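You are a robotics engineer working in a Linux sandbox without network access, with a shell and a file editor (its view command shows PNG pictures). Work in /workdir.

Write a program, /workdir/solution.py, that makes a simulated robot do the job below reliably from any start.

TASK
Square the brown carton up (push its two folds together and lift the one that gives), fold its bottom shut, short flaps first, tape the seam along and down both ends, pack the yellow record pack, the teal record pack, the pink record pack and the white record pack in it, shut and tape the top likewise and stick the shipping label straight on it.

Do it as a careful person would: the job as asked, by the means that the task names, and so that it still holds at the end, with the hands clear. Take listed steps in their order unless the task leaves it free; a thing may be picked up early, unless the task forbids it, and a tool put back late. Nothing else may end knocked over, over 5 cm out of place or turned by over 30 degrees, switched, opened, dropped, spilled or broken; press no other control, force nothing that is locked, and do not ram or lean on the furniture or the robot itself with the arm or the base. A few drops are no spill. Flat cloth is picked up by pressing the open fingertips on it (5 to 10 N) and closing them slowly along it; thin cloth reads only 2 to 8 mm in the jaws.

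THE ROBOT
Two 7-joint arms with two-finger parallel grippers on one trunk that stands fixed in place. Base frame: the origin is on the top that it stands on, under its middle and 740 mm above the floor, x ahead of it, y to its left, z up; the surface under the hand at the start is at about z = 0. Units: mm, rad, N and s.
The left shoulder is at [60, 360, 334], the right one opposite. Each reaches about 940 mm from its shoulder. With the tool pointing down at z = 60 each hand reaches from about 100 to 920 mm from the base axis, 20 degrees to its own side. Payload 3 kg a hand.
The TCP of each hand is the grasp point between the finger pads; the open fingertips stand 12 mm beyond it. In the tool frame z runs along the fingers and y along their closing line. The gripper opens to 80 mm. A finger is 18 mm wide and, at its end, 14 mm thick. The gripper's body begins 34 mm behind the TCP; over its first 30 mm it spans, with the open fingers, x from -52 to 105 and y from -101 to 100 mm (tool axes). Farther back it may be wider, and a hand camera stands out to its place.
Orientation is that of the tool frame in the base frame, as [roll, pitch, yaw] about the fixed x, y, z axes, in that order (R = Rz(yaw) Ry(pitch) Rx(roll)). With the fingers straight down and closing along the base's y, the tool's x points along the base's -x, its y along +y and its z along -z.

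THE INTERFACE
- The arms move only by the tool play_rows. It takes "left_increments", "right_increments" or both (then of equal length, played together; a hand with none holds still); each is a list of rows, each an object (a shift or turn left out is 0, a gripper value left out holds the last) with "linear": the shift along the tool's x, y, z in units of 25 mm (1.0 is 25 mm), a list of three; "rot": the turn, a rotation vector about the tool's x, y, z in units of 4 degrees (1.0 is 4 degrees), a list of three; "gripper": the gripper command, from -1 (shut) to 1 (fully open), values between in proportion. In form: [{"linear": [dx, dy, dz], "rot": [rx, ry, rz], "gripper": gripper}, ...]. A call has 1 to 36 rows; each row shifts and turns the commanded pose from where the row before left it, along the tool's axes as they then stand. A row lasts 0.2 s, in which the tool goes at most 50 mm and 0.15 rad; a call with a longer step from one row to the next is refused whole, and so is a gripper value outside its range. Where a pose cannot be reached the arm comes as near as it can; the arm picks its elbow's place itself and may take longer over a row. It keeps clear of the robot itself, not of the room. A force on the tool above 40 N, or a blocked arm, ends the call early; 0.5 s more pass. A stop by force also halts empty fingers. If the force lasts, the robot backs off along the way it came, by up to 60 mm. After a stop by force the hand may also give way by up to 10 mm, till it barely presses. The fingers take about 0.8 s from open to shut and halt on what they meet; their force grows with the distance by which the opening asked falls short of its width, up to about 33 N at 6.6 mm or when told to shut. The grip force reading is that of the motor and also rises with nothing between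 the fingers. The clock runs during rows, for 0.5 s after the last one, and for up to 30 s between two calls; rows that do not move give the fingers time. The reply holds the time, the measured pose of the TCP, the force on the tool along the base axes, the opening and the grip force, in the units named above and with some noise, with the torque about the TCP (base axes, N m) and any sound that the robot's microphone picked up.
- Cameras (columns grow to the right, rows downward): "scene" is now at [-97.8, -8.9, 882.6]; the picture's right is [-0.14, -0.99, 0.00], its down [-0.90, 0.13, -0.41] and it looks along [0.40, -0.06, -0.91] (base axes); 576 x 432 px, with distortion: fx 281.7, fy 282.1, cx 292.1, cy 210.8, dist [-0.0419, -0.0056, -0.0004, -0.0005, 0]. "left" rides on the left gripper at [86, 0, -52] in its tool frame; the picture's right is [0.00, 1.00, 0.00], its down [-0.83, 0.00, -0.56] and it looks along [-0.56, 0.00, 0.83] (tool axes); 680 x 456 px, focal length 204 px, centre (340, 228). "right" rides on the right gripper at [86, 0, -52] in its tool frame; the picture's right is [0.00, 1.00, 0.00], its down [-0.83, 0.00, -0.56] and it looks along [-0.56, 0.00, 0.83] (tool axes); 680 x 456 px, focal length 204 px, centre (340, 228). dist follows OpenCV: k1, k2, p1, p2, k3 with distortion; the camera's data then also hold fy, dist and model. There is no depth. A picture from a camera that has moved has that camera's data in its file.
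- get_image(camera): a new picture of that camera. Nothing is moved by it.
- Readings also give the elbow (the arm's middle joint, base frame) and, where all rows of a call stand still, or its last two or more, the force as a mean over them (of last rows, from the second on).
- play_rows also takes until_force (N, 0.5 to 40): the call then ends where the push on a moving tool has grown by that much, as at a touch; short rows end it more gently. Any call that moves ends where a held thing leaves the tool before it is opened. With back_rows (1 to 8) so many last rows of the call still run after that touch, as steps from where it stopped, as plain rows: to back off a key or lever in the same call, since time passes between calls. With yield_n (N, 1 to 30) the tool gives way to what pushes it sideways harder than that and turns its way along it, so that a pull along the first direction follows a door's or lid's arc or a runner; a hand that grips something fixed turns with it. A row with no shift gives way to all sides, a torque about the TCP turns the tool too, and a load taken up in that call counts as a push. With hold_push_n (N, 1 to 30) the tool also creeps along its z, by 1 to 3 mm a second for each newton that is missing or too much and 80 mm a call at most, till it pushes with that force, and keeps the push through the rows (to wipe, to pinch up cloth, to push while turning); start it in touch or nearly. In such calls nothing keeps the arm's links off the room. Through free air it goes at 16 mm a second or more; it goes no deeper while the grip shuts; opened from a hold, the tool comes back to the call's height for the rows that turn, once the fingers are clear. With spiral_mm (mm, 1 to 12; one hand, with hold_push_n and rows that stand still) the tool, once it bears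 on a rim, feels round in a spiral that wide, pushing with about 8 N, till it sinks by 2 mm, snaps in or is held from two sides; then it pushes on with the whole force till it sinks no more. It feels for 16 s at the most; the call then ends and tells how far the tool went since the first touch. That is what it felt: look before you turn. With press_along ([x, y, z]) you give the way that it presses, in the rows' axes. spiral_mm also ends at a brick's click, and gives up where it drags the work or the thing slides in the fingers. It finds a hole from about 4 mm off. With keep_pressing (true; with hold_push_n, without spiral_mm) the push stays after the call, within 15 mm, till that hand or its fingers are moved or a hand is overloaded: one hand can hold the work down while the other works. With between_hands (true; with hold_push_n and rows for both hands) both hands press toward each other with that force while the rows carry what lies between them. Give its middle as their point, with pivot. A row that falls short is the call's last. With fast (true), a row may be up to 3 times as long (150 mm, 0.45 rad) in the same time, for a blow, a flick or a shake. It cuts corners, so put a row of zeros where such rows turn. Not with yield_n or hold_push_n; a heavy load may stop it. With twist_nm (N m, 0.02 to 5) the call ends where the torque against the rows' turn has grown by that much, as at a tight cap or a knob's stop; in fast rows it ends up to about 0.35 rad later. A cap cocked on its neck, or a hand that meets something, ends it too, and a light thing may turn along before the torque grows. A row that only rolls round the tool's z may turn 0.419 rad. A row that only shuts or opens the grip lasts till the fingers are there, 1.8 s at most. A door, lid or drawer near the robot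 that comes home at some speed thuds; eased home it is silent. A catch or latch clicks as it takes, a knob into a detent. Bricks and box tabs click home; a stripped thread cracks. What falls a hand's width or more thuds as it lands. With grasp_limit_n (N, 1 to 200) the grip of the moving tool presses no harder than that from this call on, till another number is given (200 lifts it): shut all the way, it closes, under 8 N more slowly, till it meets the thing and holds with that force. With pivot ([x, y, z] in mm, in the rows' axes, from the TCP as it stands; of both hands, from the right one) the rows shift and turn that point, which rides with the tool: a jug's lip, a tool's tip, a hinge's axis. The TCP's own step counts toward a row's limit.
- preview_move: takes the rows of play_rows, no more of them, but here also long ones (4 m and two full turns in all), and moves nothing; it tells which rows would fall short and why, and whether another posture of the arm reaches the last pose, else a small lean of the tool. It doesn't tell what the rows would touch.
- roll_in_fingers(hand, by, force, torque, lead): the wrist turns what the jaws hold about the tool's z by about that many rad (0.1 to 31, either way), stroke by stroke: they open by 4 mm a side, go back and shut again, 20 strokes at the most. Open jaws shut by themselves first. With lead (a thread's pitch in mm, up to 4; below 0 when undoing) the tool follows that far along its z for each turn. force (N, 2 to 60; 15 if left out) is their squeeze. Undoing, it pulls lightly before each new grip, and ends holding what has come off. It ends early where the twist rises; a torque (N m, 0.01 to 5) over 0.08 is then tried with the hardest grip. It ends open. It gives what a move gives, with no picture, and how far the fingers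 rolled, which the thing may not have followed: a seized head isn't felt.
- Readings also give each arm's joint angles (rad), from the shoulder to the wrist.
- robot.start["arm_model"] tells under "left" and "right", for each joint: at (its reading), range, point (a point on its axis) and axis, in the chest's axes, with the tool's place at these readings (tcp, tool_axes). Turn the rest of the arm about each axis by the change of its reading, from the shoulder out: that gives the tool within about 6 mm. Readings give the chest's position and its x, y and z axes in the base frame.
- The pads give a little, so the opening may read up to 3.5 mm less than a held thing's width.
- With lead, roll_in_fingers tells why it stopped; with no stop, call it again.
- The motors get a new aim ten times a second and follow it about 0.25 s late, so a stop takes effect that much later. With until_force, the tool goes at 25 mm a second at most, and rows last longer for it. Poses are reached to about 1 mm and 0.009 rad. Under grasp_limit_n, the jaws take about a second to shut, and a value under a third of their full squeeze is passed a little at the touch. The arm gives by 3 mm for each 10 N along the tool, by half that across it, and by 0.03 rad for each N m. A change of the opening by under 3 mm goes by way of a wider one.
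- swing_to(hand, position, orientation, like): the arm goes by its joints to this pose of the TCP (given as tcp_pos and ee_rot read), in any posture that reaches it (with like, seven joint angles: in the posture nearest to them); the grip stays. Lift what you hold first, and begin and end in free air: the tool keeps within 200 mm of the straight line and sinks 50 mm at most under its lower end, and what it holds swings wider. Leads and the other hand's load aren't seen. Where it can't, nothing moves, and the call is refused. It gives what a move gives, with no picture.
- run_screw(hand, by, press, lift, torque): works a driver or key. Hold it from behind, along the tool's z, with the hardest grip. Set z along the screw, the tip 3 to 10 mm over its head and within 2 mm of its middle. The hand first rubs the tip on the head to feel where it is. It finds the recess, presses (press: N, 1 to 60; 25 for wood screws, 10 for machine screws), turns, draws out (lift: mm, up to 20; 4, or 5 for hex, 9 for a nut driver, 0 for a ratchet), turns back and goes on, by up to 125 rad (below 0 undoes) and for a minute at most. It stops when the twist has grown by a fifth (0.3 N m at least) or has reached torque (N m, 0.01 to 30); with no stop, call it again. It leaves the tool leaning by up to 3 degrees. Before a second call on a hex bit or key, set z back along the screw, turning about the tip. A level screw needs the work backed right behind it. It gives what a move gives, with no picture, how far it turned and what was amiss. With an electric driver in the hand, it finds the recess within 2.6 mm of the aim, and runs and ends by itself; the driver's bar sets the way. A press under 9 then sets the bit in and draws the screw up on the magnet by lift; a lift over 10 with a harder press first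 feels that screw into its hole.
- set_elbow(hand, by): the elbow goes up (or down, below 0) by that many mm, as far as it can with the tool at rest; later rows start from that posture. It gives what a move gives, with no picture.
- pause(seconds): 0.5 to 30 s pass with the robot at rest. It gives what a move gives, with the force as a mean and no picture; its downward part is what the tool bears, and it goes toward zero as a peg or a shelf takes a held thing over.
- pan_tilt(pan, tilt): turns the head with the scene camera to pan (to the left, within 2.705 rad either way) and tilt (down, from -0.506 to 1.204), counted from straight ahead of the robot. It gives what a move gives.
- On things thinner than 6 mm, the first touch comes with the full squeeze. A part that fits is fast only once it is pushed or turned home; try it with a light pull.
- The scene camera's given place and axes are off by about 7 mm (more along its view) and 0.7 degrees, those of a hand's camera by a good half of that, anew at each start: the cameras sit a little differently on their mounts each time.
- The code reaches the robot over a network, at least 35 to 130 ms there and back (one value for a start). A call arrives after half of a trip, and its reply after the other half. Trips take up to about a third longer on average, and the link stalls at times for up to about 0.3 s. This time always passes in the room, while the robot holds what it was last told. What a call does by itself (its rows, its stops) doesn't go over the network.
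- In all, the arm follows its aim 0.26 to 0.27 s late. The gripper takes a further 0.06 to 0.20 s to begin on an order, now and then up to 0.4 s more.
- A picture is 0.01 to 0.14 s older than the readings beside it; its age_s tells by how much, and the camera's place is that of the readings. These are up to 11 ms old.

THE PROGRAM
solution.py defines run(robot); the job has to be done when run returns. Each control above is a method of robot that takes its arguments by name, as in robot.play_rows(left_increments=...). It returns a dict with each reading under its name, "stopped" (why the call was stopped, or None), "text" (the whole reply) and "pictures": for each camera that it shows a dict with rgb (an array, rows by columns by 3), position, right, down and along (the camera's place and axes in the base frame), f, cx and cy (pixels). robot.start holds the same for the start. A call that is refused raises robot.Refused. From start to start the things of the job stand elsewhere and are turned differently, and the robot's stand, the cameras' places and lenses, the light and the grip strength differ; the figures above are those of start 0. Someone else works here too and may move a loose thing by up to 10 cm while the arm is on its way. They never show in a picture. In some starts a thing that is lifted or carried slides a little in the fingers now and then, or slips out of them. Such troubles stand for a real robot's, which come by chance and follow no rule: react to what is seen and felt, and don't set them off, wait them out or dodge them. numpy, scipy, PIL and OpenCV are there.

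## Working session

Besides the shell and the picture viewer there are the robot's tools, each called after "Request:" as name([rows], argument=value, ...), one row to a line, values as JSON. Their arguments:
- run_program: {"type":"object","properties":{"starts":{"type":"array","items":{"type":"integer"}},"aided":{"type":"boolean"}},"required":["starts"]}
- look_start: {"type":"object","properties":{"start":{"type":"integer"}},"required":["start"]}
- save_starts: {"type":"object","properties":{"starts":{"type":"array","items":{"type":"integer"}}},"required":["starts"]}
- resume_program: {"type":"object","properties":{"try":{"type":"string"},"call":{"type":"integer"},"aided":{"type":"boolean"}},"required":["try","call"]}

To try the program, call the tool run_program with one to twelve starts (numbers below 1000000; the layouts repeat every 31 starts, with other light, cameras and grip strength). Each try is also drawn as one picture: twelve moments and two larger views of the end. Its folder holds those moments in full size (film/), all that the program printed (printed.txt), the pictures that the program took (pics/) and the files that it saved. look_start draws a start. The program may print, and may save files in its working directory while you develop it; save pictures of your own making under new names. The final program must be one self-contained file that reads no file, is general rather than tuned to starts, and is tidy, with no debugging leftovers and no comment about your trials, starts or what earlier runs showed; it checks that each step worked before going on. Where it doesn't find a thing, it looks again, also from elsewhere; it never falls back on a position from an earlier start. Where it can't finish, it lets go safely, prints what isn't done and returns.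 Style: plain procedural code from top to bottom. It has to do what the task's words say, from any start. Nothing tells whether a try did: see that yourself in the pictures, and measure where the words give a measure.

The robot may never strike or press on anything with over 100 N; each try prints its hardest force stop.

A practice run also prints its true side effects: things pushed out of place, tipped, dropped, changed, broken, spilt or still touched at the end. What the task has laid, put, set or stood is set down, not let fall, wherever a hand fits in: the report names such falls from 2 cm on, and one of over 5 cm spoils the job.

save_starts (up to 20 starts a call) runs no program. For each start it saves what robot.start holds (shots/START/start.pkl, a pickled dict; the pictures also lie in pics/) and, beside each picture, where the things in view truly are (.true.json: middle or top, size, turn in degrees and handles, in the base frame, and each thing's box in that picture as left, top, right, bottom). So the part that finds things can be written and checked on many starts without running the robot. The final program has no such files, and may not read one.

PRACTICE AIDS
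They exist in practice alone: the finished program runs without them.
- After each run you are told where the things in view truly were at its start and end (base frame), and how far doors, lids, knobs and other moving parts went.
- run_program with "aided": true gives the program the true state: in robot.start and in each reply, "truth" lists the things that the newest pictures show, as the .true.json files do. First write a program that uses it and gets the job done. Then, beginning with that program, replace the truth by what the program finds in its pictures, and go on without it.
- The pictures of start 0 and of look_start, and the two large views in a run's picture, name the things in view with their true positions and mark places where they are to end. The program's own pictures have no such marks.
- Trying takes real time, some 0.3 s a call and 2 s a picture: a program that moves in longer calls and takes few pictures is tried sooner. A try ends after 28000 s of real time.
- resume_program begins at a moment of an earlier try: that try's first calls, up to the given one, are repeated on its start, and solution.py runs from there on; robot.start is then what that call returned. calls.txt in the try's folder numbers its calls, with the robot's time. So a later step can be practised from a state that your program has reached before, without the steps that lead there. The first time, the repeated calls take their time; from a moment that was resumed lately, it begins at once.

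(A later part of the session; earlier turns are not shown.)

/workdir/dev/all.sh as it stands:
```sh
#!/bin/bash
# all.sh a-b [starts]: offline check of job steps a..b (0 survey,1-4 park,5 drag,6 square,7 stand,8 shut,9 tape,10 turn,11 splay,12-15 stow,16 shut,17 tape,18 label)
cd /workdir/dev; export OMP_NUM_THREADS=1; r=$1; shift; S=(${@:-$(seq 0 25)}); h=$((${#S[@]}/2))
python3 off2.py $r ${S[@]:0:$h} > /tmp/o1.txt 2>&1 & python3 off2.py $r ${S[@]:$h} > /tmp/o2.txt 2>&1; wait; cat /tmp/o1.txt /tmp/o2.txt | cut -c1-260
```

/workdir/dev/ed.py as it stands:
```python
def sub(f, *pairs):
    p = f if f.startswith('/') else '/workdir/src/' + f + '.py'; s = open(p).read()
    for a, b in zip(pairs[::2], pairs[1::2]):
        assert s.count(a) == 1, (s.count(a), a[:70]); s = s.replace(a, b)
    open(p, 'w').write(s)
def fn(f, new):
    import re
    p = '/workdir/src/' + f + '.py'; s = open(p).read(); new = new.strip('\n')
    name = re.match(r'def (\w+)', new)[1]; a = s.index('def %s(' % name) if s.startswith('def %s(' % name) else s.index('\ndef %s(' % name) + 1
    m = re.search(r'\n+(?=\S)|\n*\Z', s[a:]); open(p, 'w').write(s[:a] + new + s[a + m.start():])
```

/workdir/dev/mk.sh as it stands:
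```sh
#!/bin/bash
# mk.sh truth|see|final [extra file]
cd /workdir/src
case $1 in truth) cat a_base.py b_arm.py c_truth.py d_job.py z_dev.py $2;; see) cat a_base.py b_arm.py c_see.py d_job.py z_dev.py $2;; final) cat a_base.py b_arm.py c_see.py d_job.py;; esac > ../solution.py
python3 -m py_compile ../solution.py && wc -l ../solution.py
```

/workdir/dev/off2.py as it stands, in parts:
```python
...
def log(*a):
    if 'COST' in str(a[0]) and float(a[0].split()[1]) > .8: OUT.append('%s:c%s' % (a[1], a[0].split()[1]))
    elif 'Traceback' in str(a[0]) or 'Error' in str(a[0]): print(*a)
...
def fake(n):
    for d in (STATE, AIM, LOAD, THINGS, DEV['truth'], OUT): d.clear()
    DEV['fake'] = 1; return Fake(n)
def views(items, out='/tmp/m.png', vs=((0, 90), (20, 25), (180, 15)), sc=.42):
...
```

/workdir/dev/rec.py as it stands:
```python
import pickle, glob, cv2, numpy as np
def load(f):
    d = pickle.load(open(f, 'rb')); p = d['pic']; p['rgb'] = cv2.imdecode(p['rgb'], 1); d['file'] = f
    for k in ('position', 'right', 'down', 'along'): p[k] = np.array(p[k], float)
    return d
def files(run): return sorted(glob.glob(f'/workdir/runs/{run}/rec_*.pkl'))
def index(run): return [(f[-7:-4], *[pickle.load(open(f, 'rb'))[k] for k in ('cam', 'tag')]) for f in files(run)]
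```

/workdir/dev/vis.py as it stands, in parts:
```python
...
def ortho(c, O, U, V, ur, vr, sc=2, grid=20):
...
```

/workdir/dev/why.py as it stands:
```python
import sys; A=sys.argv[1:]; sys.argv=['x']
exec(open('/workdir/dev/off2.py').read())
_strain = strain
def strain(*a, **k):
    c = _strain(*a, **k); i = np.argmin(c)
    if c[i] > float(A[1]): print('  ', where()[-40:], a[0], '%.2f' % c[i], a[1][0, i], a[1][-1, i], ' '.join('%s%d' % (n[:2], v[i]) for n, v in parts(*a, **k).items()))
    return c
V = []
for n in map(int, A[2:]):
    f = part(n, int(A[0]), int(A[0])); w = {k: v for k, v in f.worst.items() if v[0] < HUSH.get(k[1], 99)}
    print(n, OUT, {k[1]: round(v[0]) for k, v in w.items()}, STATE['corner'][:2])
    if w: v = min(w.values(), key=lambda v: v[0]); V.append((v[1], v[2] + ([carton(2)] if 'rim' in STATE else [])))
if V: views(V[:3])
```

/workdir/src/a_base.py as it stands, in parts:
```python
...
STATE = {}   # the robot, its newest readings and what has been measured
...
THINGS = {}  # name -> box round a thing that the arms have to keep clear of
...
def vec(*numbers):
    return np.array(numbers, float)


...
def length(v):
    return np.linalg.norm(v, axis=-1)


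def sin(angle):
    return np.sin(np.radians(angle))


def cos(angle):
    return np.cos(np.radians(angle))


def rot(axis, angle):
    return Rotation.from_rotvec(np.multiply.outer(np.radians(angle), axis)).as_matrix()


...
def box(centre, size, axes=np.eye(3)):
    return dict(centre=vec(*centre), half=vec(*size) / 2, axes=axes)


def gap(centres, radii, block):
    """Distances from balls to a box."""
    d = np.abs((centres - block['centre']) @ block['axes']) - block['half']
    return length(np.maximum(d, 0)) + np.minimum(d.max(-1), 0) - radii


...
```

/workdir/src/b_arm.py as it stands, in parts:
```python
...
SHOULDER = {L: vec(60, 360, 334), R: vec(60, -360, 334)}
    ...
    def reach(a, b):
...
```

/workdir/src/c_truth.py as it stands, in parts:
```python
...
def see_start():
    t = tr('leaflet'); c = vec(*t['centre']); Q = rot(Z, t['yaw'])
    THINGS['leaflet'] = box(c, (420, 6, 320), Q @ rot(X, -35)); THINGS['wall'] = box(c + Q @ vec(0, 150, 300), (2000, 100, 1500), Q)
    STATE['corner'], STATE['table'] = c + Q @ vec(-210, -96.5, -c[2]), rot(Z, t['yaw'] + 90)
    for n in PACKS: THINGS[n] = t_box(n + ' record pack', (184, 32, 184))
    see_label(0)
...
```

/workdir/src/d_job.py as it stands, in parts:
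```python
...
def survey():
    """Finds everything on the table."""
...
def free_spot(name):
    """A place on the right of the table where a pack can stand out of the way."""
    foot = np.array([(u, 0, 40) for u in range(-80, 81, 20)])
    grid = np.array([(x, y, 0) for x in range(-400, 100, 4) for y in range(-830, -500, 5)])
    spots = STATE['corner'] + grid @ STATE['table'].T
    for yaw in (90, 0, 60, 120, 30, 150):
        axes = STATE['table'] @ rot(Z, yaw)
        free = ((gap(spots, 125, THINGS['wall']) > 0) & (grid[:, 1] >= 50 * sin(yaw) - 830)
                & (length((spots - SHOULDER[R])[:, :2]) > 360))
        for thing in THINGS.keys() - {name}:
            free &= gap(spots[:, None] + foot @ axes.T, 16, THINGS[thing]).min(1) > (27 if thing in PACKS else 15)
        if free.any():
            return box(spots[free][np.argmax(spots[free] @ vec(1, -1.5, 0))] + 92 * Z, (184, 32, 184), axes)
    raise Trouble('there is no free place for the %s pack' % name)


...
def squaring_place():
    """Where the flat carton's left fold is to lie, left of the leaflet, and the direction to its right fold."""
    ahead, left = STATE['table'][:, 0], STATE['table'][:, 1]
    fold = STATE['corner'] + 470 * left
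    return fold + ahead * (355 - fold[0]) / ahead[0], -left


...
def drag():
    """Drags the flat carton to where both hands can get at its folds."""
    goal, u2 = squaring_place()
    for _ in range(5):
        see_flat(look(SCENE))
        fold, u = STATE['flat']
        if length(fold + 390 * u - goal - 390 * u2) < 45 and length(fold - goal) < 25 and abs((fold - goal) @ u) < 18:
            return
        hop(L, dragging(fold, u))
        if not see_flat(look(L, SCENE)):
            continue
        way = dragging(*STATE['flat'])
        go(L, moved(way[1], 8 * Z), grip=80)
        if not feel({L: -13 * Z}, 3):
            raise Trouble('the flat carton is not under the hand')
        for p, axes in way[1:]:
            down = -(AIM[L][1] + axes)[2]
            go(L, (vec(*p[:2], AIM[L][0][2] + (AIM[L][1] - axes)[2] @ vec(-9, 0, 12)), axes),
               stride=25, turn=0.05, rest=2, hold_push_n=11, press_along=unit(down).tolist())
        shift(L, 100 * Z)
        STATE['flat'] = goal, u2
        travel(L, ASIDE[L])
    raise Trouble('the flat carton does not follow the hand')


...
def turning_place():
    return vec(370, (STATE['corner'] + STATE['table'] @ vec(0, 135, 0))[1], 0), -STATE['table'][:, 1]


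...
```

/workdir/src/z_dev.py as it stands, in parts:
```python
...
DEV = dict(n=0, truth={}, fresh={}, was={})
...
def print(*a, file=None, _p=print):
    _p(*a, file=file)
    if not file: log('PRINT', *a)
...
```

View /tmp/m.png

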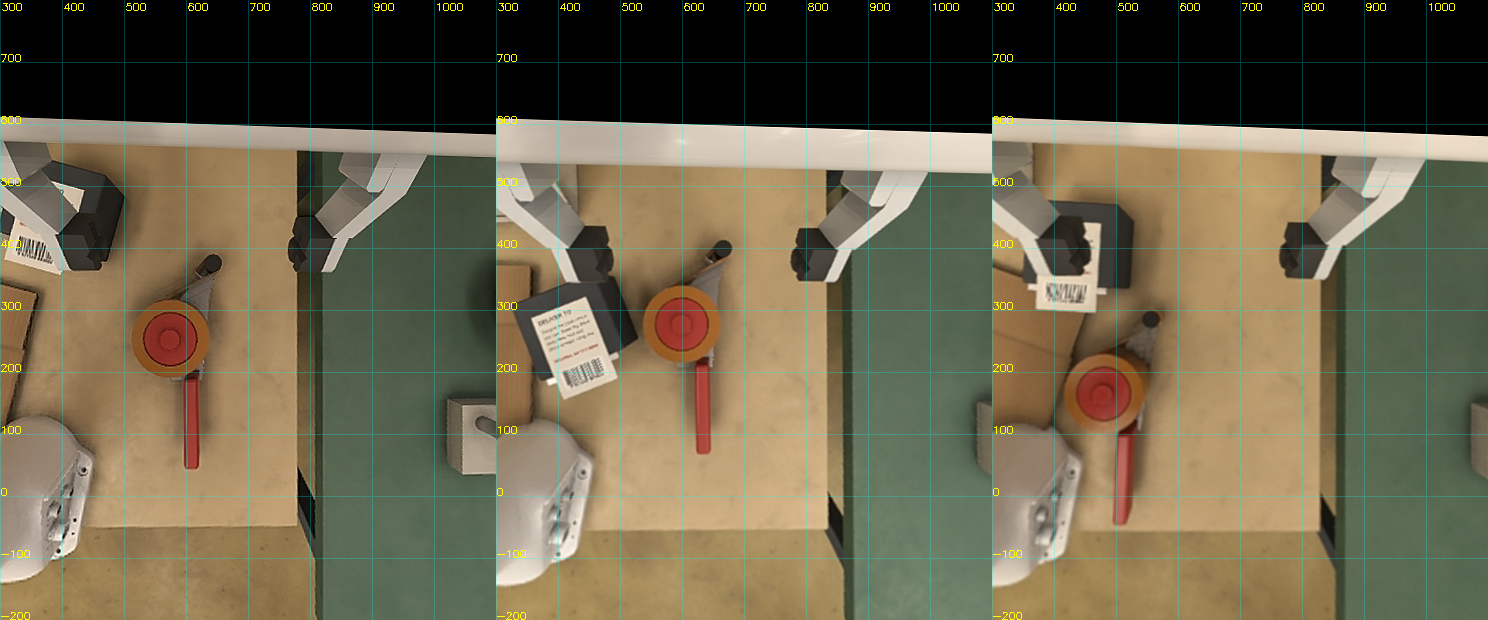

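```bash
cd /workdir/dev; export OMP_NUM_THREADS=1; python3 - <<'E'
from rec import *; import vis
ims=[]
for s in (2,7,1,3,9,11):
    pics,truth=pickle.load(open(f'/workdir/runs/053_start{s}/survey.pkl','rb'))
    p=pics['right'] if isinstance(pics,dict) else pics[0]
    for k in ('position', 'right', 'down', 'along'): p[k] = np.array(p[k], float)
    t=truth['leaflet'] if isinstance(truth,dict) else [t for t in truth if t['name']=='leaflet'][0]; print(s,t['centre'],t['yaw'])
    ims.append(vis.ortho(p,(0,0,0),(0,-1,0),(1,0,0),(500,1000),(-200,700),.5,100))
a=np.hstack(ims); ims=[]
for s in (2,7):
    p=vis.load(f'/workdir/shots/{s}/pics/000_scene.png'); ims.append(vis.ortho(p,(0,0,0),(0,-1,0),(1,0,0),(-700,800),(-200,800),.5,100))
cv2.imwrite('/tmp/m.png',np.vstack([a,np.hstack(ims)]))
E
```

```text
2 [532.0, -158.0, 133.0] -95.0
7 [490.0, -180.0, 133.0] -90.0
1 [538.0, -239.0, 133.0] -87.0
3 [543.0, -209.0, 133.0] -88.0
9 [540.0, -175.0, 133.0] -88.0
11 [531.0, -242.0, 133.0] -88.0
```

View /tmp/m.png

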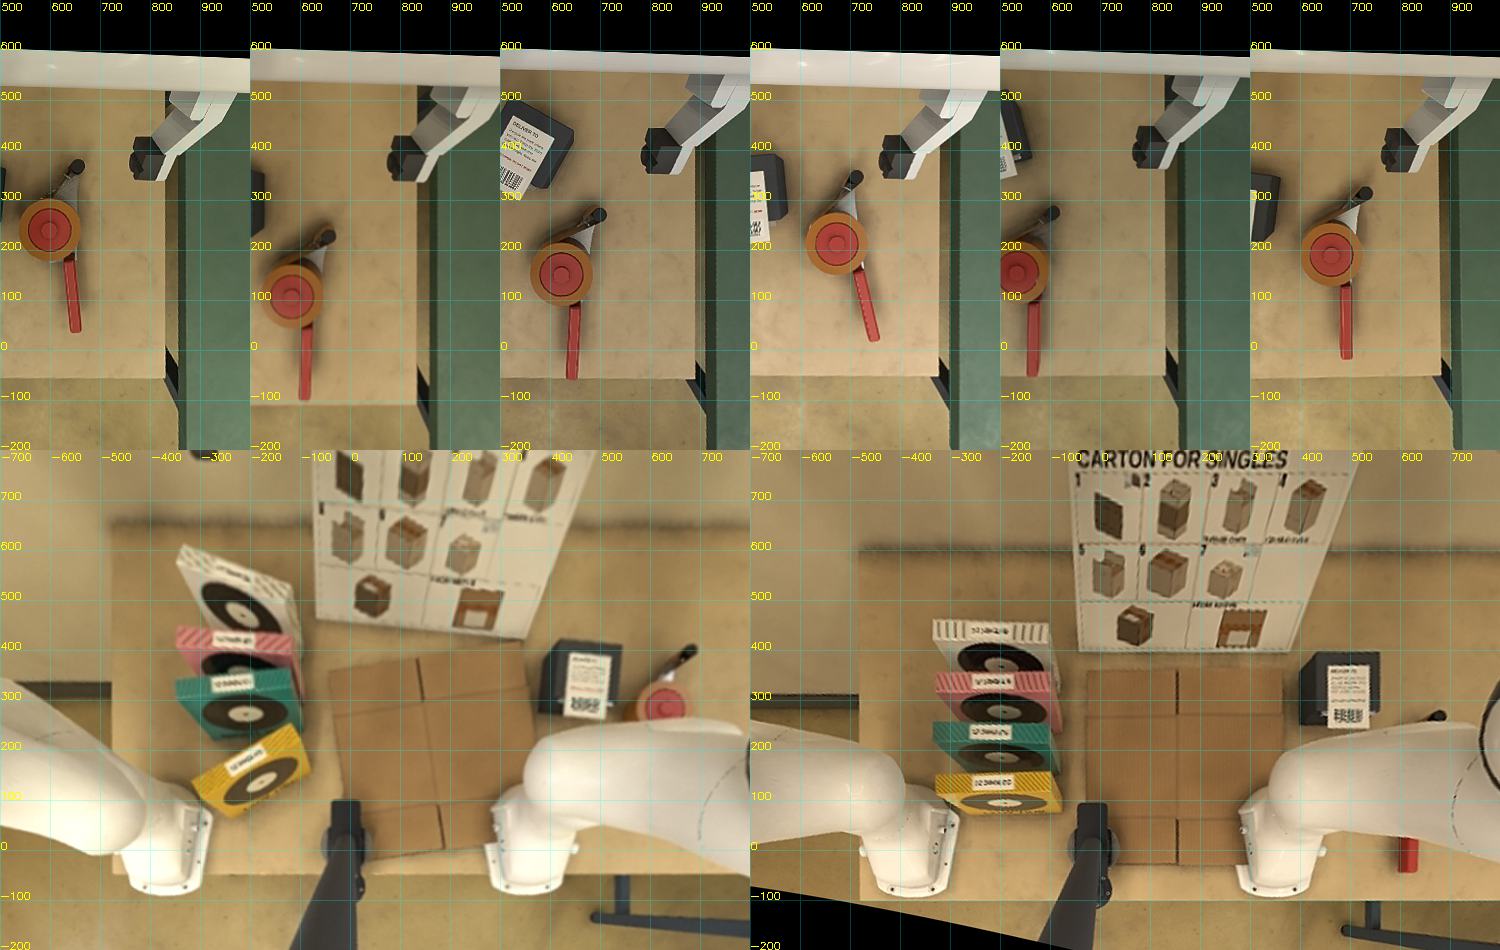

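```bash
cd /workdir/dev; export OMP_NUM_THREADS=1; python3 - <<'E'
from rec import *; import vis, json
T={}
for s in range(26):
    p=vis.load(f'/workdir/shots/{s}/pics/000_scene.png')
    im=np.log(vis.ortho(p,(0,0,0),(0,1,0),(1,0,0),(380,560),(250,560),1,0)+8.); g=np.linalg.norm(np.median(im[:,6:]-im[:,:-6],0)@(np.eye(3)-.28),axis=1); y=383+np.argmax(g)
    im=np.log(vis.ortho(p,(0,0,0),(1,0,0),(0,1,0),(-130,-35),(60,260),1,0)+8.); g=np.linalg.norm(np.median(im[:,6:]-im[:,:-6],0),axis=1); x=-127+np.argmax(g)
    T[s]=(int(x)+700,int(y)-1300)
print(T); json.dump(T,open('tables.json','w'))
from ed import *
sub('c_truth', "THINGS['wall'] = box(c + Q @ vec(0, 150, 300), (2000, 100, 1500), Q)", "STATE['table'] = vec(*DEV.get('table', (c[0] + 110, c[1] - 640)), 0); THINGS['wall'] = box(STATE['table'] + vec(50, 650, 300), (100, 3000, 1500))",
"STATE['corner'], STATE['table'] = c + Q @ vec(-210, -96.5, -c[2]), rot(Z, t['yaw'] + 90)", "STATE['corner'] = c + Q @ vec(-210, -96.5, -c[2]); STATE['corner'][1] += max(0, 190 * Q[1, 1])")
sub('/workdir/dev/off2.py', "DEV['fake'] = 1;", "DEV['fake'] = 1; DEV['table'] = json.load(open('/workdir/dev/tables.json'))[str(n)];", "25:(158", "21:(150,-660,0),25:(158")
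sub('d_job', """    grid = np.array([(x, y, 0) for x in range(-400, 100, 4) for y in range(-830, -500, 5)])
    spots = STATE['corner'] + grid @ STATE['table'].T
""", """    grid = np.array([(x, y, 0) for x in range(-130, -600, -4) for y in range(30, 360, 5)])
    spots = STATE['table'] + grid
""", """        axes = STATE['table'] @ rot(Z, yaw)
        free = ((gap(spots, 125, THINGS['wall']) > 0) & (grid[:, 1] >= 50 * sin(yaw) - 830)
                & (length((spots - SHOULDER[R])[:, :2]) > 360))
""", """        axes = rot(Z, yaw)
        free = (grid[:, 1] >= 30 + 50 * sin(yaw)) & (length((spots - SHOULDER[R])[:, :2]) > 360)
""", """    ahead, left = STATE['table'][:, 0], STATE['table'][:, 1]
    fold = STATE['corner'] + 470 * left
    return fold + ahead * (355 - fold[0]) / ahead[0], -left
""", """    return vec(min(385, STATE['table'][0] - 232), STATE['corner'][1] + 470, 0), -Y
""", """    return vec(370, (STATE['corner'] + STATE['table'] @ vec(0, 135, 0))[1], 0), -STATE['table'][:, 1]""",
"""    return vec(min(370, STATE['table'][0] - 235), STATE['corner'][1] + 135, 0), -Y""",
"if length(fold + 390 * u - goal - 390 * u2) < 45 and length(fold - goal) < 25 and abs((fold - goal) @ u) < 18:",
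"if np.abs(fold + 195 * u - goal - 195 * u2).max() < 22 and u @ u2 > cos(8):")
E
grep -n "table'" ../src/d_job.py; (time ./all.sh 0-18) > /tmp/all0.txt 2>&1 &
cd /workdir/dev; ./mk.sh truth
```

```text
{0: (661, -824), 1: (642, -884), 2: (652, -822), 3: (643, -885), 4: (660, -858), 5: (646, -830), 6: (629, -826), 7: (599, -817), 8: (640, -801), 9: (636, -812), 10: (643, -839), 11: (639, -860), 12: (655, -832), 13: (634, -781), 14: (645, -826), 15: (650, -835), 16: (656, -834), 17: (659, -824), 18: (661, -854), 19: (650, -808), 20: (654, -840), 21: (653, -867), 22: (645, -883), 23: (645, -888), 24: (650, -857), 25: (645, -834)}
45:    spots = STATE['table'] + grid
80:        raise Trouble('the %s pack does not meet the table' % name)
95:    return vec(min(385, STATE['table'][0] - 232), STATE['corner'][1] + 470, 0), -Y
206:    return vec(min(370, STATE['table'][0] - 235), STATE['corner'][1] + 135, 0), -Y
501:        raise Trouble('the tape gun does not meet the table')
1351 ../solution.py
```

Request:
run_program(starts=[25,4,10,15,17,19,8,14], aided=true)

```text
start 25: the program ran to its end; ended at 359 s after 191 calls; force stops 0; side effects: ds carton back bottom is still touched; ds carton front bottom is still touched; picture: runs/064_start25/film.png
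truly, at the start (base frame, mm): yellow record pack middle [139.0, 155.0, 92.0], turned -88.0 degrees; brown carton inside top [117.0, -90.0, 94.0], turned -90.0 degrees; teal record pack middle [219.0, 159.0, 92.0], turned -91.0 degrees; pink record pack middle [299.0, 155.0, 92.0], turned -90.0 degrees; white record pack middle [379.0, 159.0, 92.0], turned -92.0 degrees; shipping label middle [324.0, -470.0, 75.0], turned -90.0 degrees; leaflet middle [540.0, -180.0, 133.0], turned -90.0 degrees; brown carton back top flap middle [363.0, -270.0, 12.0], turned to 0.0 degrees (shut 90.0, open 0.0); brown carton front top flap middle [363.0, -90.0, 2.0], turned to 0.0 degrees (shut 90.0, open 0.0); brown carton left top flap middle [359.0, -75.0, 9.0], turned to 0.0 degrees (shut 90.0, open 0.0); label feeder middle [350.0, -470.0, 38.0], turned -90.0 degrees; brown carton back wall middle [214.0, -270.0, 12.0], turned to 178.0 degrees (shut 90.0, open 0.0)
truly, at the end (base frame, mm): brown carton middle [224.0, 66.0, 194.0], turned -95.0 degrees; yellow record pack middle [341.0, -739.0, 92.0], turned -90.0 degrees; brown carton inside top [315.0, 57.0, 291.0], turned -95.0 degrees; teal record pack middle [400.0, -739.0, 92.0], turned 90.0 degrees; pink record pack middle [460.0, -741.0, 92.0], turned 90.0 degrees; white record pack middle [521.0, -739.0, 92.0], turned 90.0 degrees; shipping label middle [324.0, -470.0, 75.0], turned -90.0 degrees; brown carton front bottom flap middle [269.0, 62.0, 299.0], turned to 87.9 degrees (shut 90.0, open 0.0); brown carton back bottom flap middle [361.0, 50.0, 298.0], turned to 88.8 degrees (shut 90.0, open 0.0); brown carton left bottom flap middle [320.0, 117.0, 293.0], turned to 89.7 degrees (shut 90.0, open 0.0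); brown carton right bottom flap middle [310.0, -5.0, 293.0], turned to 89.7 degrees (shut 90.0, open 0.0); red tape gun middle [156.0, -603.0, 29.0], turned 0.0 degrees; brown carton right wall middle [305.0, -51.0, 194.0], turned to 89.0 degrees (shut 90.0, open 0.0); brown carton front top flap middle [224.0, 66.0, 45.0], turned to 0.3 degrees (shut 90.0, open 0.0); brown carton right top flap middle [305.0, -51.0, 49.0], turned to 0.0 degrees (shut 90.0, open 0.0); label feeder middle [350.0, -470.0, 38.0], turned -90.0 degrees
truly, parts that move: brown carton back top flap turns from 90 (shut) to 0 (open) degrees: 0 at the start, -0.3 to 2.8 on the way, 2.8 at the end; brown carton front top flap turns from 90 (shut) to 0 (open) degrees: 0 at the start, 0 to 2.3 on the way, 0.3 at the end; brown carton left top flap turns from 90 (shut) to 0 (open) degrees: 0 at the start, 0 to 0 on the way, -0 at the end; brown carton back wall turns from 90 (shut) to 0 (open) degrees: 178 at the start, 46.4 to 178 on the way, 91 at the end; brown carton left wall turns from 90 (shut) to 0 (open) degrees: 2 at the start, 2 to 133.6 on the way, 89.2 at the end; brown carton left bottom flap turns from 90 (shut) to 0 (open) degrees: 0 at the start, 0 to 93.3 on the way, 89.7 at the end; brown carton back bottom flap turns from 90 (shut) to 0 (open) degrees: 0 at the start, 0 to 90 on the way, 88.8 at the end; brown carton front bottom flap turns from 90 (shut) to 0 (open) degrees: 0 at the start, 0 to 90 on the way, 87.9 at the end
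Stopped at taping the bottom: it slipped out of the fingers.
Not done: taping the bottom; turning the carton over; opening the top; packing the yellow pack; packing the teal pack; packing the pink pack; packing the white pack; folding the top shut; taping the top; sticking the label on

start 4: the program ran to its end; ended at 785 s after 394 calls; force stops 1, the hardest at 45 N; side effects: ds label is still touched; picture: runs/064_start4/film.png
truly, at the start (base frame, mm): yellow record pack middle [137.0, 183.0, 92.0], turned -95.0 degrees; brown carton inside top [103.0, -119.0, 94.0], turned -81.0 degrees; teal record pack middle [203.0, 141.0, 92.0], turned -96.0 degrees; pink record pack middle [292.0, 175.0, 92.0], turned -77.0 degrees; white record pack middle [425.0, 173.0, 92.0], turned -72.0 degrees; shipping label middle [279.0, -447.0, 75.0], turned -104.0 degrees; leaflet middle [546.0, -234.0, 133.0], turned -92.0 degrees; brown carton back top flap middle [375.0, -256.0, 12.0], turned to 0.0 degrees (shut 90.0, open 0.0)
truly, at the end (base frame, mm): shipping label middle [280.0, -442.0, 97.0], turned -103.0 degrees; label feeder middle [304.0, -453.0, 38.0], turned -103.0 degrees; red tape gun middle [218.0, -629.0, 29.0], turned 13.0 degrees; leaflet middle [546.0, -234.0, 133.0], turned -92.0 degrees; brown carton right top flap middle [312.0, -8.0, 204.0], turned to 89.9 degrees (shut 90.0, open 0.0)
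truly, parts that move: brown carton back top flap turns from 90 (shut) to 0 (open) degrees: 0 at the start, -129.2 to 90.3 on the way, 90.2 at the end; brown carton left top flap turns from 90 (shut) to 0 (open) degrees: 0 at the start, 0 to 90.4 on the way, 89.9 at the end; brown carton front top flap turns from 90 (shut) to 0 (open) degrees: 0 at the start, -128.4 to 90.3 on the way, 90.2 at the end; brown carton back wall turns from 90 (shut) to 0 (open) degrees: 178 at the start, 46.5 to 178 on the way, 90.1 at the end; brown carton left wall turns from 90 (shut) to 0 (open) degrees: 2 at the start, 2 to 133.5 on the way, 89.9 at the end; brown carton back bottom flap turns from 90 (shut) to 0 (open) degrees: 0 at the start, -1.5 to 90.3 on the way, 90 at the end; brown carton left bottom flap turns from 90 (shut) to 0 (open) degrees: 0 at the start, 0 to 93.4 on the way, 89.7 at the end; brown carton front bottom flap turns from 90 (shut) to 0 (open) degrees: 0 at the start, -1.5 to 90.3 on the way, 90 at the end
Stopped at sticking the label on: stopped in row 5 (left hand): the arm was blocked (arm near the other arm); the commanded pose is now the measured one.
Not done: sticking the label on

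start 10: the program ran to its end; ended at 874 s after 414 calls; force stops 3, the hardest at 48 N; side effects: ds label is still touched; picture: runs/064_start10/film.png
truly, at the start (base frame, mm): yellow record pack middle [110.0, 154.0, 92.0], turned -97.0 degrees; brown carton inside top [138.0, -131.0, 94.0], turned -92.0 degrees; teal record pack middle [173.0, 174.0, 92.0], turned -89.0 degrees; pink record pack middle [325.0, 153.0, 92.0], turned -91.0 degrees; white record pack middle [417.0, 177.0, 92.0], turned -80.0 degrees; shipping label middle [391.0, -492.0, 75.0], turned -75.0 degrees; leaflet middle [539.0, -156.0, 133.0], turned -91.0 degrees; brown carton back top flap middle [378.0, -319.0, 12.0], turned to 0.0 degrees (shut 90.0, open 0.0); label feeder middle [416.0, -485.0, 38.0], turned -75.0 degrees; brown carton front top flap middle [384.0, -139.0, 2.0], turned to 0.0 degrees (shut 90.0, open 0.0); brown carton left top flap middle [380.0, -124.0, 9.0], turned to 0.0 degrees (shut 90.0, open 0.0); brown carton back wall middle [229.0, -314.0, 12.0], turned to 178.0 degrees (shut 90.0, open 0.0)
truly, at the end (base frame, mm): shipping label middle [270.0, 58.0, 224.0], turned 176.0 degrees; brown carton left top flap middle [321.0, 116.0, 204.0], turned to 89.8 degrees (shut 90.0, open 0.0); brown carton back top flap middle [270.0, 58.0, 208.0], turned to 90.1 degrees (shut 90.0, open 0.0); brown carton right top flap middle [312.0, -6.0, 204.0], turned to 89.8 degrees (shut 90.0, open 0.0); brown carton front top flap middle [362.0, 52.0, 208.0], turned to 90.1 degrees (shut 90.0, open 0.0); brown carton back wall middle [225.0, 62.0, 105.0], turned to 90.1 degrees (shut 90.0, open 0.0); brown carton right wall middle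 [309.0, -51.0, 105.0], turned to 89.9 degrees (shut 90.0, open 0.0); leaflet middle [539.0, -156.0, 133.0], turned -91.0 degrees
truly, parts that move: brown carton back top flap turns from 90 (shut) to 0 (open) degrees: 0 at the start, -128.3 to 90.3 on the way, 90.1 at the end; brown carton front top flap turns from 90 (shut) to 0 (open) degrees: 0 at the start, -127.5 to 90.3 on the way, 90.1 at the end; brown carton left top flap turns from 90 (shut) to 0 (open) degrees: 0 at the start, 0 to 90 on the way, 89.8 at the end; brown carton back wall turns from 90 (shut) to 0 (open) degrees: 178 at the start, 46.7 to 178 on the way, 90.1 at the end; brown carton left wall turns from 90 (shut) to 0 (open) degrees: 2 at the start, 2 to 133.3 on the way, 89.9 at the end; brown carton left bottom flap turns from 90 (shut) to 0 (open) degrees: 0 at the start, 0 to 93.3 on the way, 89.7 at the end; brown carton front bottom flap turns from 90 (shut) to 0 (open) degrees: 0 at the start, -0.1 to 90.1 on the way, 90 at the end; brown carton back bottom flap turns from 90 (shut) to 0 (open) degrees: 0 at the start, -0.1 to 90.1 on the way, 90 at the end
Stopped at sticking the label on: stopped in row 7 (right hand): the force on the tool passed its limit at 40 N (the readings are from after the stop); the commanded pose is now the measured one.
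Not done: sticking the label on

start 15: the program ran to its end; ended at 865 s after 418 calls; force stops 4, the hardest at 43 N; side effects: ds label is still touched; picture: runs/064_start15/film.png
truly, at the start (base frame, mm): yellow record pack middle [124.0, 167.0, 92.0], turned -89.0 degrees; brown carton inside top [70.0, -128.0, 94.0], turned -89.0 degrees; teal record pack middle [227.0, 192.0, 92.0], turned -101.0 degrees; pink record pack middle [302.0, 196.0, 92.0], turned -93.0 degrees; white record pack middle [418.0, 179.0, 92.0], turned -106.0 degrees; shipping label middle [372.0, -507.0, 75.0], turned -75.0 degrees; leaflet middle [543.0, -181.0, 133.0], turned -91.0 degrees; label feeder middle [397.0, -500.0, 38.0], turned -75.0 degrees; brown carton back top flap middle [319.0, -303.0, 12.0], turned to 0.0 degrees (shut 90.0, open 0.0); brown carton front top flap middle [316.0, -123.0, 2.0], turned to 0.0 degrees (shut 90.0, open 0.0); brown carton left top flap middle [311.0, -108.0, 9.0], turned to 0.0 degrees (shut 90.0, open 0.0)
truly, at the end (base frame, mm): brown carton middle [410.0, 65.0, 105.0], turned -104.0 degrees; shipping label middle [272.0, 90.0, 210.0], turned 168.0 degrees; brown carton right top flap middle [306.0, 27.0, 204.0], turned to 89.7 degrees (shut 90.0, open 0.0); brown carton back top flap middle [275.0, 97.0, 208.0], turned to 90.0 degrees (shut 90.0, open 0.0); brown carton front top flap middle [365.0, 76.0, 208.0], turned to 90.0 degrees (shut 90.0, open 0.0); brown carton left top flap middle [335.0, 146.0, 204.0], turned to 89.7 degrees (shut 90.0, open 0.0); brown carton back wall middle [231.0, 108.0, 105.0], turned to 90.1 degrees (shut 90.0, open 0.0); brown carton right wall middle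 [295.0, -18.0, 105.0], turned to 89.9 degrees (shut 90.0, open 0.0); brown carton left wall middle [345.0, 190.0, 105.0], turned to 89.9 degrees (shut 90.0, open 0.0); leaflet middle [543.0, -181.0, 133.0], turned -91.0 degrees
truly, parts that move: brown carton back top flap turns from 90 (shut) to 0 (open) degrees: 0 at the start, -129.2 to 90.3 on the way, 90 at the end; brown carton front top flap turns from 90 (shut) to 0 (open) degrees: 0 at the start, -128.2 to 90.3 on the way, 90 at the end; brown carton left top flap turns from 90 (shut) to 0 (open) degrees: 0 at the start, 0 to 90.4 on the way, 89.7 at the end; brown carton left wall turns from 90 (shut) to 0 (open) degrees: 2 at the start, 2 to 133.9 on the way, 89.9 at the end; brown carton back wall turns from 90 (shut) to 0 (open) degrees: 178 at the start, 46.1 to 178 on the way, 90.1 at the end; brown carton right top flap turns from 90 (shut) to 0 (open) degrees: -0 at the start, -0 to 90.1 on the way, 89.7 at the end; brown carton right wall turns from 90 (shut) to 0 (open) degrees: 2 at the start, 2 to 133.9 on the way, 89.9 at the end; brown carton left bottom flap turns from 90 (shut) to 0 (open) degrees: 0 at the start, 0 to 93.4 on the way, 89.7 at the end
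Stopped at sticking the label on: stopped in row 25 (right hand): the force on the tool passed its limit at 40 N (the readings are from after the stop); the commanded pose is now the measured one.
Not done: sticking the label on

start 17: the program ran to its end; ended at 814 s after 420 calls; force stops 2, the hardest at 40 N; side effects: ds label is still touched; picture: runs/064_start17/film.png
truly, at the start (base frame, mm): yellow record pack middle [132.0, 170.0, 92.0], turned -100.0 degrees; brown carton inside top [94.0, -104.0, 94.0], turned -79.0 degrees; teal record pack middle [248.0, 198.0, 92.0], turned -90.0 degrees; pink record pack middle [311.0, 177.0, 92.0], turned -97.0 degrees; white record pack middle [415.0, 134.0, 92.0], turned -121.0 degrees; shipping label middle [373.0, -508.0, 75.0], turned -90.0 degrees; leaflet middle [535.0, -206.0, 133.0], turned -93.0 degrees; brown carton back top flap middle [370.0, -234.0, 12.0], turned to -0.1 degrees (shut 90.0, open 0.0); label feeder middle [399.0, -508.0, 38.0], turned -90.0 degrees; brown carton left top flap middle [329.0, -43.0, 9.0], turned to 0.0 degrees (shut 90.0, open 0.0)
truly, at the end (base frame, mm): shipping label middle [268.0, 53.0, 224.0], turned 177.0 degrees; brown carton back top flap middle [268.0, 53.0, 208.0], turned to 90.1 degrees (shut 90.0, open 0.0); brown carton right top flap middle [311.0, -11.0, 204.0], turned to 89.9 degrees (shut 90.0, open 0.0); brown carton front top flap middle [360.0, 48.0, 208.0], turned to 90.1 degrees (shut 90.0, open 0.0); brown carton back wall middle [223.0, 56.0, 105.0], turned to 90.1 degrees (shut 90.0, open 0.0); brown carton right wall middle [308.0, -56.0, 105.0], turned to 89.9 degrees (shut 90.0, open 0.0); leaflet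 middle [535.0, -206.0, 133.0], turned -93.0 degrees
truly, parts that move: brown carton back top flap turns from 90 (shut) to 0 (open) degrees: -0.1 at the start, -129.5 to 90.3 on the way, 90.1 at the end; brown carton left top flap turns from 90 (shut) to 0 (open) degrees: 0 at the start, 0 to 90.7 on the way, 89.9 at the end; brown carton front top flap turns from 90 (shut) to 0 (open) degrees: 0 at the start, -127.3 to 90.3 on the way, 90.1 at the end; brown carton back wall turns from 90 (shut) to 0 (open) degrees: 178 at the start, 46.3 to 178 on the way, 90.1 at the end; brown carton left wall turns from 90 (shut) to 0 (open) degrees: 2 at the start, 2 to 133.7 on the way, 89.9 at the end; brown carton back bottom flap turns from 90 (shut) to 0 (open) degrees: 0 at the start, 0 to 90.1 on the way, 90 at the end; brown carton left bottom flap turns from 90 (shut) to 0 (open) degrees: 0 at the start, 0 to 92.8 on the way, 89.7 at the end; brown carton front bottom flap turns from 90 (shut) to 0 (open) degrees: 0 at the start, 0 to 90.1 on the way, 90 at the end
Stopped at sticking the label on: stopped in row 7 (right hand): the force on the tool passed its limit at 40 N (the readings are from after the stop); the commanded pose is now the measured one.
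Not done: sticking the label on

start 19: the program ran to its end; ended at 364 s after 194 calls; force stops 0; side effects: ds carton back bottom is still touched; ds carton front bottom is still touched; picture: runs/064_start19/film.png
truly, at the start (base frame, mm): yellow record pack middle [141.0, 177.0, 92.0], turned -109.0 degrees; brown carton inside top [104.0, -69.0, 94.0], turned -93.0 degrees; teal record pack middle [241.0, 152.0, 92.0], turned -94.0 degrees; pink record pack middle [315.0, 176.0, 92.0], turned -87.0 degrees; white record pack middle [408.0, 140.0, 92.0], turned -79.0 degrees; shipping label middle [363.0, -510.0, 75.0], turned -93.0 degrees; leaflet middle [526.0, -206.0, 133.0], turned -93.0 degrees; brown carton back top flap middle [340.0, -261.0, 12.0], turned to 0.0 degrees (shut 90.0, open 0.0); brown carton left top flap middle [347.0, -66.0, 9.0], turned to 0.0 degrees (shut 90.0, open 0.0); brown carton front top flap middle [350.0, -82.0, 2.0], turned to 0.0 degrees (shut 90.0, open 0.0)
truly, at the end (base frame, mm): brown carton middle [224.0, 64.0, 194.0], turned -95.0 degrees; yellow record pack middle [327.0, -766.0, 92.0], turned 90.0 degrees; brown carton inside top [315.0, 56.0, 291.0], turned -95.0 degrees; teal record pack middle [386.0, -768.0, 92.0], turned 90.0 degrees; pink record pack middle [447.0, -766.0, 92.0], turned 90.0 degrees; white record pack middle [506.0, -766.0, 92.0], turned 90.0 degrees; shipping label middle [363.0, -510.0, 75.0], turned -93.0 degrees; brown carton front bottom flap middle [269.0, 60.0, 297.0], turned to 90.0 degrees (shut 90.0, open 0.0); brown carton left bottom flap middle [321.0, 117.0, 293.0], turned to 89.7 degrees (shut 90.0, open 0.0); brown carton back bottom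 flap middle [361.0, 52.0, 297.0], turned to 90.0 degrees (shut 90.0, open 0.0); red tape gun middle [149.0, -540.0, 29.0], turned -6.0 degrees; brown carton right bottom flap middle [310.0, -5.0, 293.0], turned to 89.7 degrees (shut 90.0, open 0.0); brown carton right wall middle [306.0, -50.0, 194.0], turned to 89.7 degrees (shut 90.0, open 0.0); brown carton front top flap middle [224.0, 64.0, 45.0], turned to 0.8 degrees (shut 90.0, open 0.0); label feeder middle [389.0, -511.0, 38.0], turned -93.0 degrees; leaflet middle [527.0, -206.0, 133.0], turned -93.0 degrees
truly, parts that move: brown carton back top flap turns from 90 (shut) to 0 (open) degrees: 0 at the start, -0.1 to 2.7 on the way, 1.6 at the end; brown carton left top flap turns from 90 (shut) to 0 (open) degrees: 0 at the start, 0 to 0.3 on the way, 0.1 at the end; brown carton front top flap turns from 90 (shut) to 0 (open) degrees: 0 at the start, 0 to 1.7 on the way, 0.8 at the end; brown carton back wall turns from 90 (shut) to 0 (open) degrees: 178 at the start, 46.4 to 178 on the way, 90.3 at the end; brown carton left wall turns from 90 (shut) to 0 (open) degrees: 2 at the start, 2 to 133.6 on the way, 89.1 at the end; brown carton left bottom flap turns from 90 (shut) to 0 (open) degrees: 0 at the start, 0 to 94.4 on the way, 89.7 at the end; brown carton front bottom flap turns from 90 (shut) to 0 (open) degrees: 0 at the start, 0 to 90 on the way, 90 at the end; brown carton back bottom flap turns from 90 (shut) to 0 (open) degrees: 0 at the start, 0 to 90.3 on the way, 90 at the end
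Stopped at taping the bottom: a pose was out of reach.
Not done: taping the bottom; turning the carton over; opening the top; packing the yellow pack; packing the teal pack; packing the pink pack; packing the white pack; folding the top shut; taping the top; sticking the label on

start 8: the program ran to its end; ended at 881 s after 445 calls; force stops 3, the hardest at 46 N; side effects: none; picture: runs/064_start8/film.png
truly, at the start (base frame, mm): yellow record pack middle [103.0, 124.0, 92.0], turned -67.0 degrees; brown carton inside top [97.0, -119.0, 94.0], turned -96.0 degrees; teal record pack middle [212.0, 146.0, 92.0], turned -100.0 degrees; pink record pack middle [309.0, 164.0, 92.0], turned -80.0 degrees; white record pack middle [419.0, 151.0, 92.0], turned -110.0 degrees; shipping label middle [381.0, -474.0, 75.0], turned -95.0 degrees; leaflet middle [531.0, -171.0, 133.0], turned -92.0 degrees; brown carton back top flap middle [322.0, -325.0, 12.0], turned to 0.0 degrees (shut 90.0, open 0.0); brown carton left top flap middle [339.0, -131.0, 9.0], turned to 0.0 degrees (shut 90.0, open 0.0); brown carton front top flap middle [341.0, -146.0, 2.0], turned to 0.0 degrees (shut 90.0, open 0.0); label feeder middle [406.0, -476.0, 38.0], turned -95.0 degrees
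truly, at the end (base frame, mm): shipping label middle [298.0, 154.0, 210.0], turned 162.0 degrees
truly, parts that move: brown carton back top flap turns from 90 (shut) to 0 (open) degrees: 0 at the start, -128.1 to 90.3 on the way, 90.1 at the end; brown carton left top flap turns from 90 (shut) to 0 (open) degrees: 0 at the start, 0 to 91.4 on the way, 89.8 at the end; brown carton front top flap turns from 90 (shut) to 0 (open) degrees: 0 at the start, -128.1 to 90.3 on the way, 90 at the end; brown carton left wall turns from 90 (shut) to 0 (open) degrees: 2 at the start, 2 to 132.8 on the way, 89.9 at the end; brown carton back wall turns from 90 (shut) to 0 (open) degrees: 178 at the start, 47.2 to 178 on the way, 90.1 at the end; brown carton left bottom flap turns from 90 (shut) to 0 (open) degrees: 0 at the start, 0 to 91.9 on the way, 89.7 at the end; brown carton right top flap turns from 90 (shut) to 0 (open) degrees: -0 at the start, -0 to 90.3 on the way, 89.8 at the end; brown carton right wall turns from 90 (shut) to 0 (open) degrees: 2 at the start, 2 to 132.8 on the way, 89.9 at the end

start 14: the program ran to its end; ended at 354 s after 193 calls; force stops 0; side effects: ds carton back bottom is still touched; ds carton front bottom is still touched; ds gun is still touched; picture: runs/064_start14/film.png
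truly, at the start (base frame, mm): yellow record pack middle [107.0, 128.0, 92.0], turned -63.0 degrees; brown carton inside top [108.0, -85.0, 94.0], turned -101.0 degrees; teal record pack middle [213.0, 179.0, 92.0], turned -95.0 degrees; pink record pack middle [305.0, 201.0, 92.0], turned -86.0 degrees; white record pack middle [423.0, 179.0, 92.0], turned -83.0 degrees; shipping label middle [359.0, -489.0, 75.0], turned -81.0 degrees; leaflet middle [542.0, -182.0, 133.0], turned -91.0 degrees; brown carton left top flap middle [349.0, -117.0, 9.0], turned to 0.0 degrees (shut 90.0, open 0.0); brown carton front top flap middle [350.0, -133.0, 2.0], turned to 0.0 degrees (shut 90.0, open 0.0); brown carton back top flap middle [315.0, -309.0, 12.0], turned to 0.0 degrees (shut 90.0, open 0.0)
truly, at the end (base frame, mm): brown carton middle [223.0, 68.0, 194.0], turned -96.0 degrees; yellow record pack middle [343.0, -744.0, 92.0], turned -90.0 degrees; brown carton inside top [314.0, 59.0, 291.0], turned -96.0 degrees; teal record pack middle [403.0, -741.0, 92.0], turned -90.0 degrees; pink record pack middle [462.0, -741.0, 92.0], turned -90.0 degrees; white record pack middle [522.0, -742.0, 92.0], turned -90.0 degrees; shipping label middle [359.0, -489.0, 75.0], turned -81.0 degrees; brown carton front bottom flap middle [269.0, 63.0, 297.0], turned to 90.0 degrees (shut 90.0, open 0.0); brown carton back bottom flap middle [360.0, 53.0, 297.0], turned to 90.0 degrees (shut 90.0, open 0.0); red tape gun middle [146.0, -533.0, 121.0], turned 9.0 degrees; brown carton right bottom flap middle [309.0, -3.0, 293.0], turned to 89.7 degrees (shut 90.0, open 0.0); brown carton back wall middle [406.0, 49.0, 194.0], turned to 90.3 degrees (shut 90.0, open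 0.0); brown carton right wall middle [304.0, -48.0, 194.0], turned to 89.7 degrees (shut 90.0, open 0.0); brown carton front top flap middle [223.0, 68.0, 45.0], turned to 0.6 degrees (shut 90.0, open 0.0); label feeder middle [384.0, -485.0, 38.0], turned -81.0 degrees; leaflet middle [543.0, -184.0, 133.0], turned -91.0 degrees
truly, parts that move: brown carton left top flap turns from 90 (shut) to 0 (open) degrees: 0 at the start, 0 to 0.1 on the way, -0 at the end; brown carton front top flap turns from 90 (shut) to 0 (open) degrees: 0 at the start, 0 to 1.9 on the way, 0.6 at the end; brown carton back top flap turns from 90 (shut) to 0 (open) degrees: 0 at the start, 0 to 1.4 on the way, 0.9 at the end; brown carton left wall turns from 90 (shut) to 0 (open) degrees: 2 at the start, 2 to 134 on the way, 89.4 at the end; brown carton back wall turns from 90 (shut) to 0 (open) degrees: 178 at the start, 46 to 178 on the way, 90.3 at the end; brown carton left bottom flap turns from 90 (shut) to 0 (open) degrees: 0 at the start, 0 to 93.8 on the way, 89.7 at the end; brown carton right top flap turns from 90 (shut) to 0 (open) degrees: -0 at the start, -0 to -0 on the way, -0 at the end; brown carton right wall turns from 90 (shut) to 0 (open) degrees: 2 at the start, 2 to 134 on the way, 89.7 at the end
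Stopped at taping the bottom: a pose was out of reach.
Not done: taping the bottom; turning the carton over; opening the top; packing the yellow pack; packing the teal pack; packing the pink pack; packing the white pack; folding the top shut; taping the top; sticking the label on
```

```bash
cd /workdir/runs
cat /tmp/all0.txt; for s in 25 19 14; do echo == $s; tail -9 064_start$s/log.txt | head -7 | cut -c1-240; done; grep -h "lying" 064*/log.txt | uniq | awk '{printf "%s %.0f; ", $5, $6}'; for s in 4 10 15 17 8; do echo; echo == $s; grep -E "STOP|leant|COST" 064_start$s/log.txt | grep -v label | cut -c1-150; done
```

```text
2 t771 cpu49 | stick_label:arms=4
3 t793 cpu49 | stick_label:arms=-12
5 t791 cpu40 | stick_label:arms=-4
6 t804 cpu44 | survey:r-wall=-11
7 t786 cpu52 stand_up/carry/hop_both:c1.07 | stand_up:r-leaflet=4 stick_label:arms=-26
9 t796 cpu48 | survey:l-wall=6
11 t813 cpu45 | stick_label:arms=-11
12 t769 cpu43 | park.yellow:load-leaflet=-10 stow.yellow:load-leaflet=-8 stick_label:arms=-21
13 t817 cpu51 | survey:l-wall=0 park.teal:arms=0 turn_over:r-feeder=6 splay:r-feeder=6
14 t799 cpu46 tape/take_gun/hop:c0.89 tape/take_gun/hop:c0.89 | tape:limr=5
16 t777 cpu42 | stick_label:l-wall=-22 stick_label:l-table=-23 stick_label:l-leaflet=-22 stick_label:arms=-61
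18 t788 cpu38 tape/take_gun/hop:c1.08 tape/put_gun_back/hop:c0.95 tape/take_gun/hop:c1.08 tape/put_gun_back/hop:c0.95 | tape:ownr=4 turn_over:ownr=4
23 t752 cpu42 STOP 18 no posture of the arms reaches there |
24 t801 cpu41 | turn_over:r-feeder=4 splay:r-feeder=4

real	9m54.867s
user	16m20.739s
sys	0m27.863s
== 25
#183 351 tape/take_gun r(116,-613,82) F(0,0,1) w50   
#184 352 tape/take_gun/settle r(115,-614,81) F(0,-1,1) w50   
#185 353 tape/take_gun r(115,-614,37) F(1,0,1) w50   
#186 354 tape/take_gun r(115,-614,36) F(0,0,1) w22   
#187 356 tape/take_gun r(115,-613,137) F(1,0,0) w0   
#188 358 tape  STOP stopped (right hand): the held thing left the tool; the commanded pose is now the measured one {'MISSED': [0.3, -0.1, -0.3, 0.4, 1.1, -1.4, 0.9]}
PRINT Stopped at taping the bottom: it slipped out of the fingers.
== 19
  REFUSED tape/take_gun/hop it found no way there; nothing moved
#184 358 tape/take_gun/hop r(106,-555,106) F(1,0,0) w0   
#185 359 tape/take_gun r(106,-555,106) F(0,0,0) w50   
#187 360 tape/take_gun r(106,-555,81) F(0,0,0) w50   
#188 361 tape/take_gun/settle r(106,-554,81) F(0,0,0) w50   
#189 363 tape/take_gun r(105,-554,44) F(-1,0,-1) w50   {'right hand out of reach, approached as far as the arm can': 'row 4 (row 4: the arm would meet the rob'}
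PRINT Stopped at taping the bottom: a pose was out of reach.
== 14
#184 347 tape/take_gun r(106,-558,106) F(0,0,0) w50   
#186 348 tape/take_gun r(106,-557,80) F(-1,0,0) w50   
#187 349 tape/take_gun/settle r(106,-557,82) F(0,0,0) w50   
#188 350 tape/take_gun r(106,-558,36) F(0,0,1) w50   
#189 352 tape/take_gun r(106,-558,36) F(0,0,1) w22   
#190 353 tape/take_gun r(107,-557,129) F(0,0,-5) w22   {'right hand out of reach, approached as far as the arm can': 'row 4 (row 4: the arm would meet the rob'}
PRINT Stopped at taping the bottom: a pose was out of reach.
-92.0 80; -92.0 82; -88.0 82; -93.0 83; -94.0 83; -94.0 82; -91.0 82; -91.0 82; 
== 4
#319 644 shut.fold_near l(249,68,281) F(-5,0,3) w80 bT=25 fT=22 STOP stopped in row 34 (left hand): the force on the tool passed its limit at 45 N (th

== 10
#319 680 shut.fold_near l(248,70,281) F(-6,0,2) w80 bT=22 fT=20 STOP stopped in row 34 (left hand): the force on the tool passed its limit at 48 N (th

== 15
#317 653 shut.fold_near l(248,70,282) F(-4,0,2) w80 bT=25 fT=22 STOP stopped in row 33 (left hand): the force on the tool passed its limit at 43 N (th

== 17

== 8
  COST 0.57 tape/take_gun/hop
  COST 1.69 tape
#333 662 shut.fold_near l(247,67,282) F(-5,0,2) w80 bT=23 fT=21 STOP stopped in row 33 (left hand): the force on the tool passed its limit at 46 N (th
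  COST 0.57 tape/take_gun/hop
```

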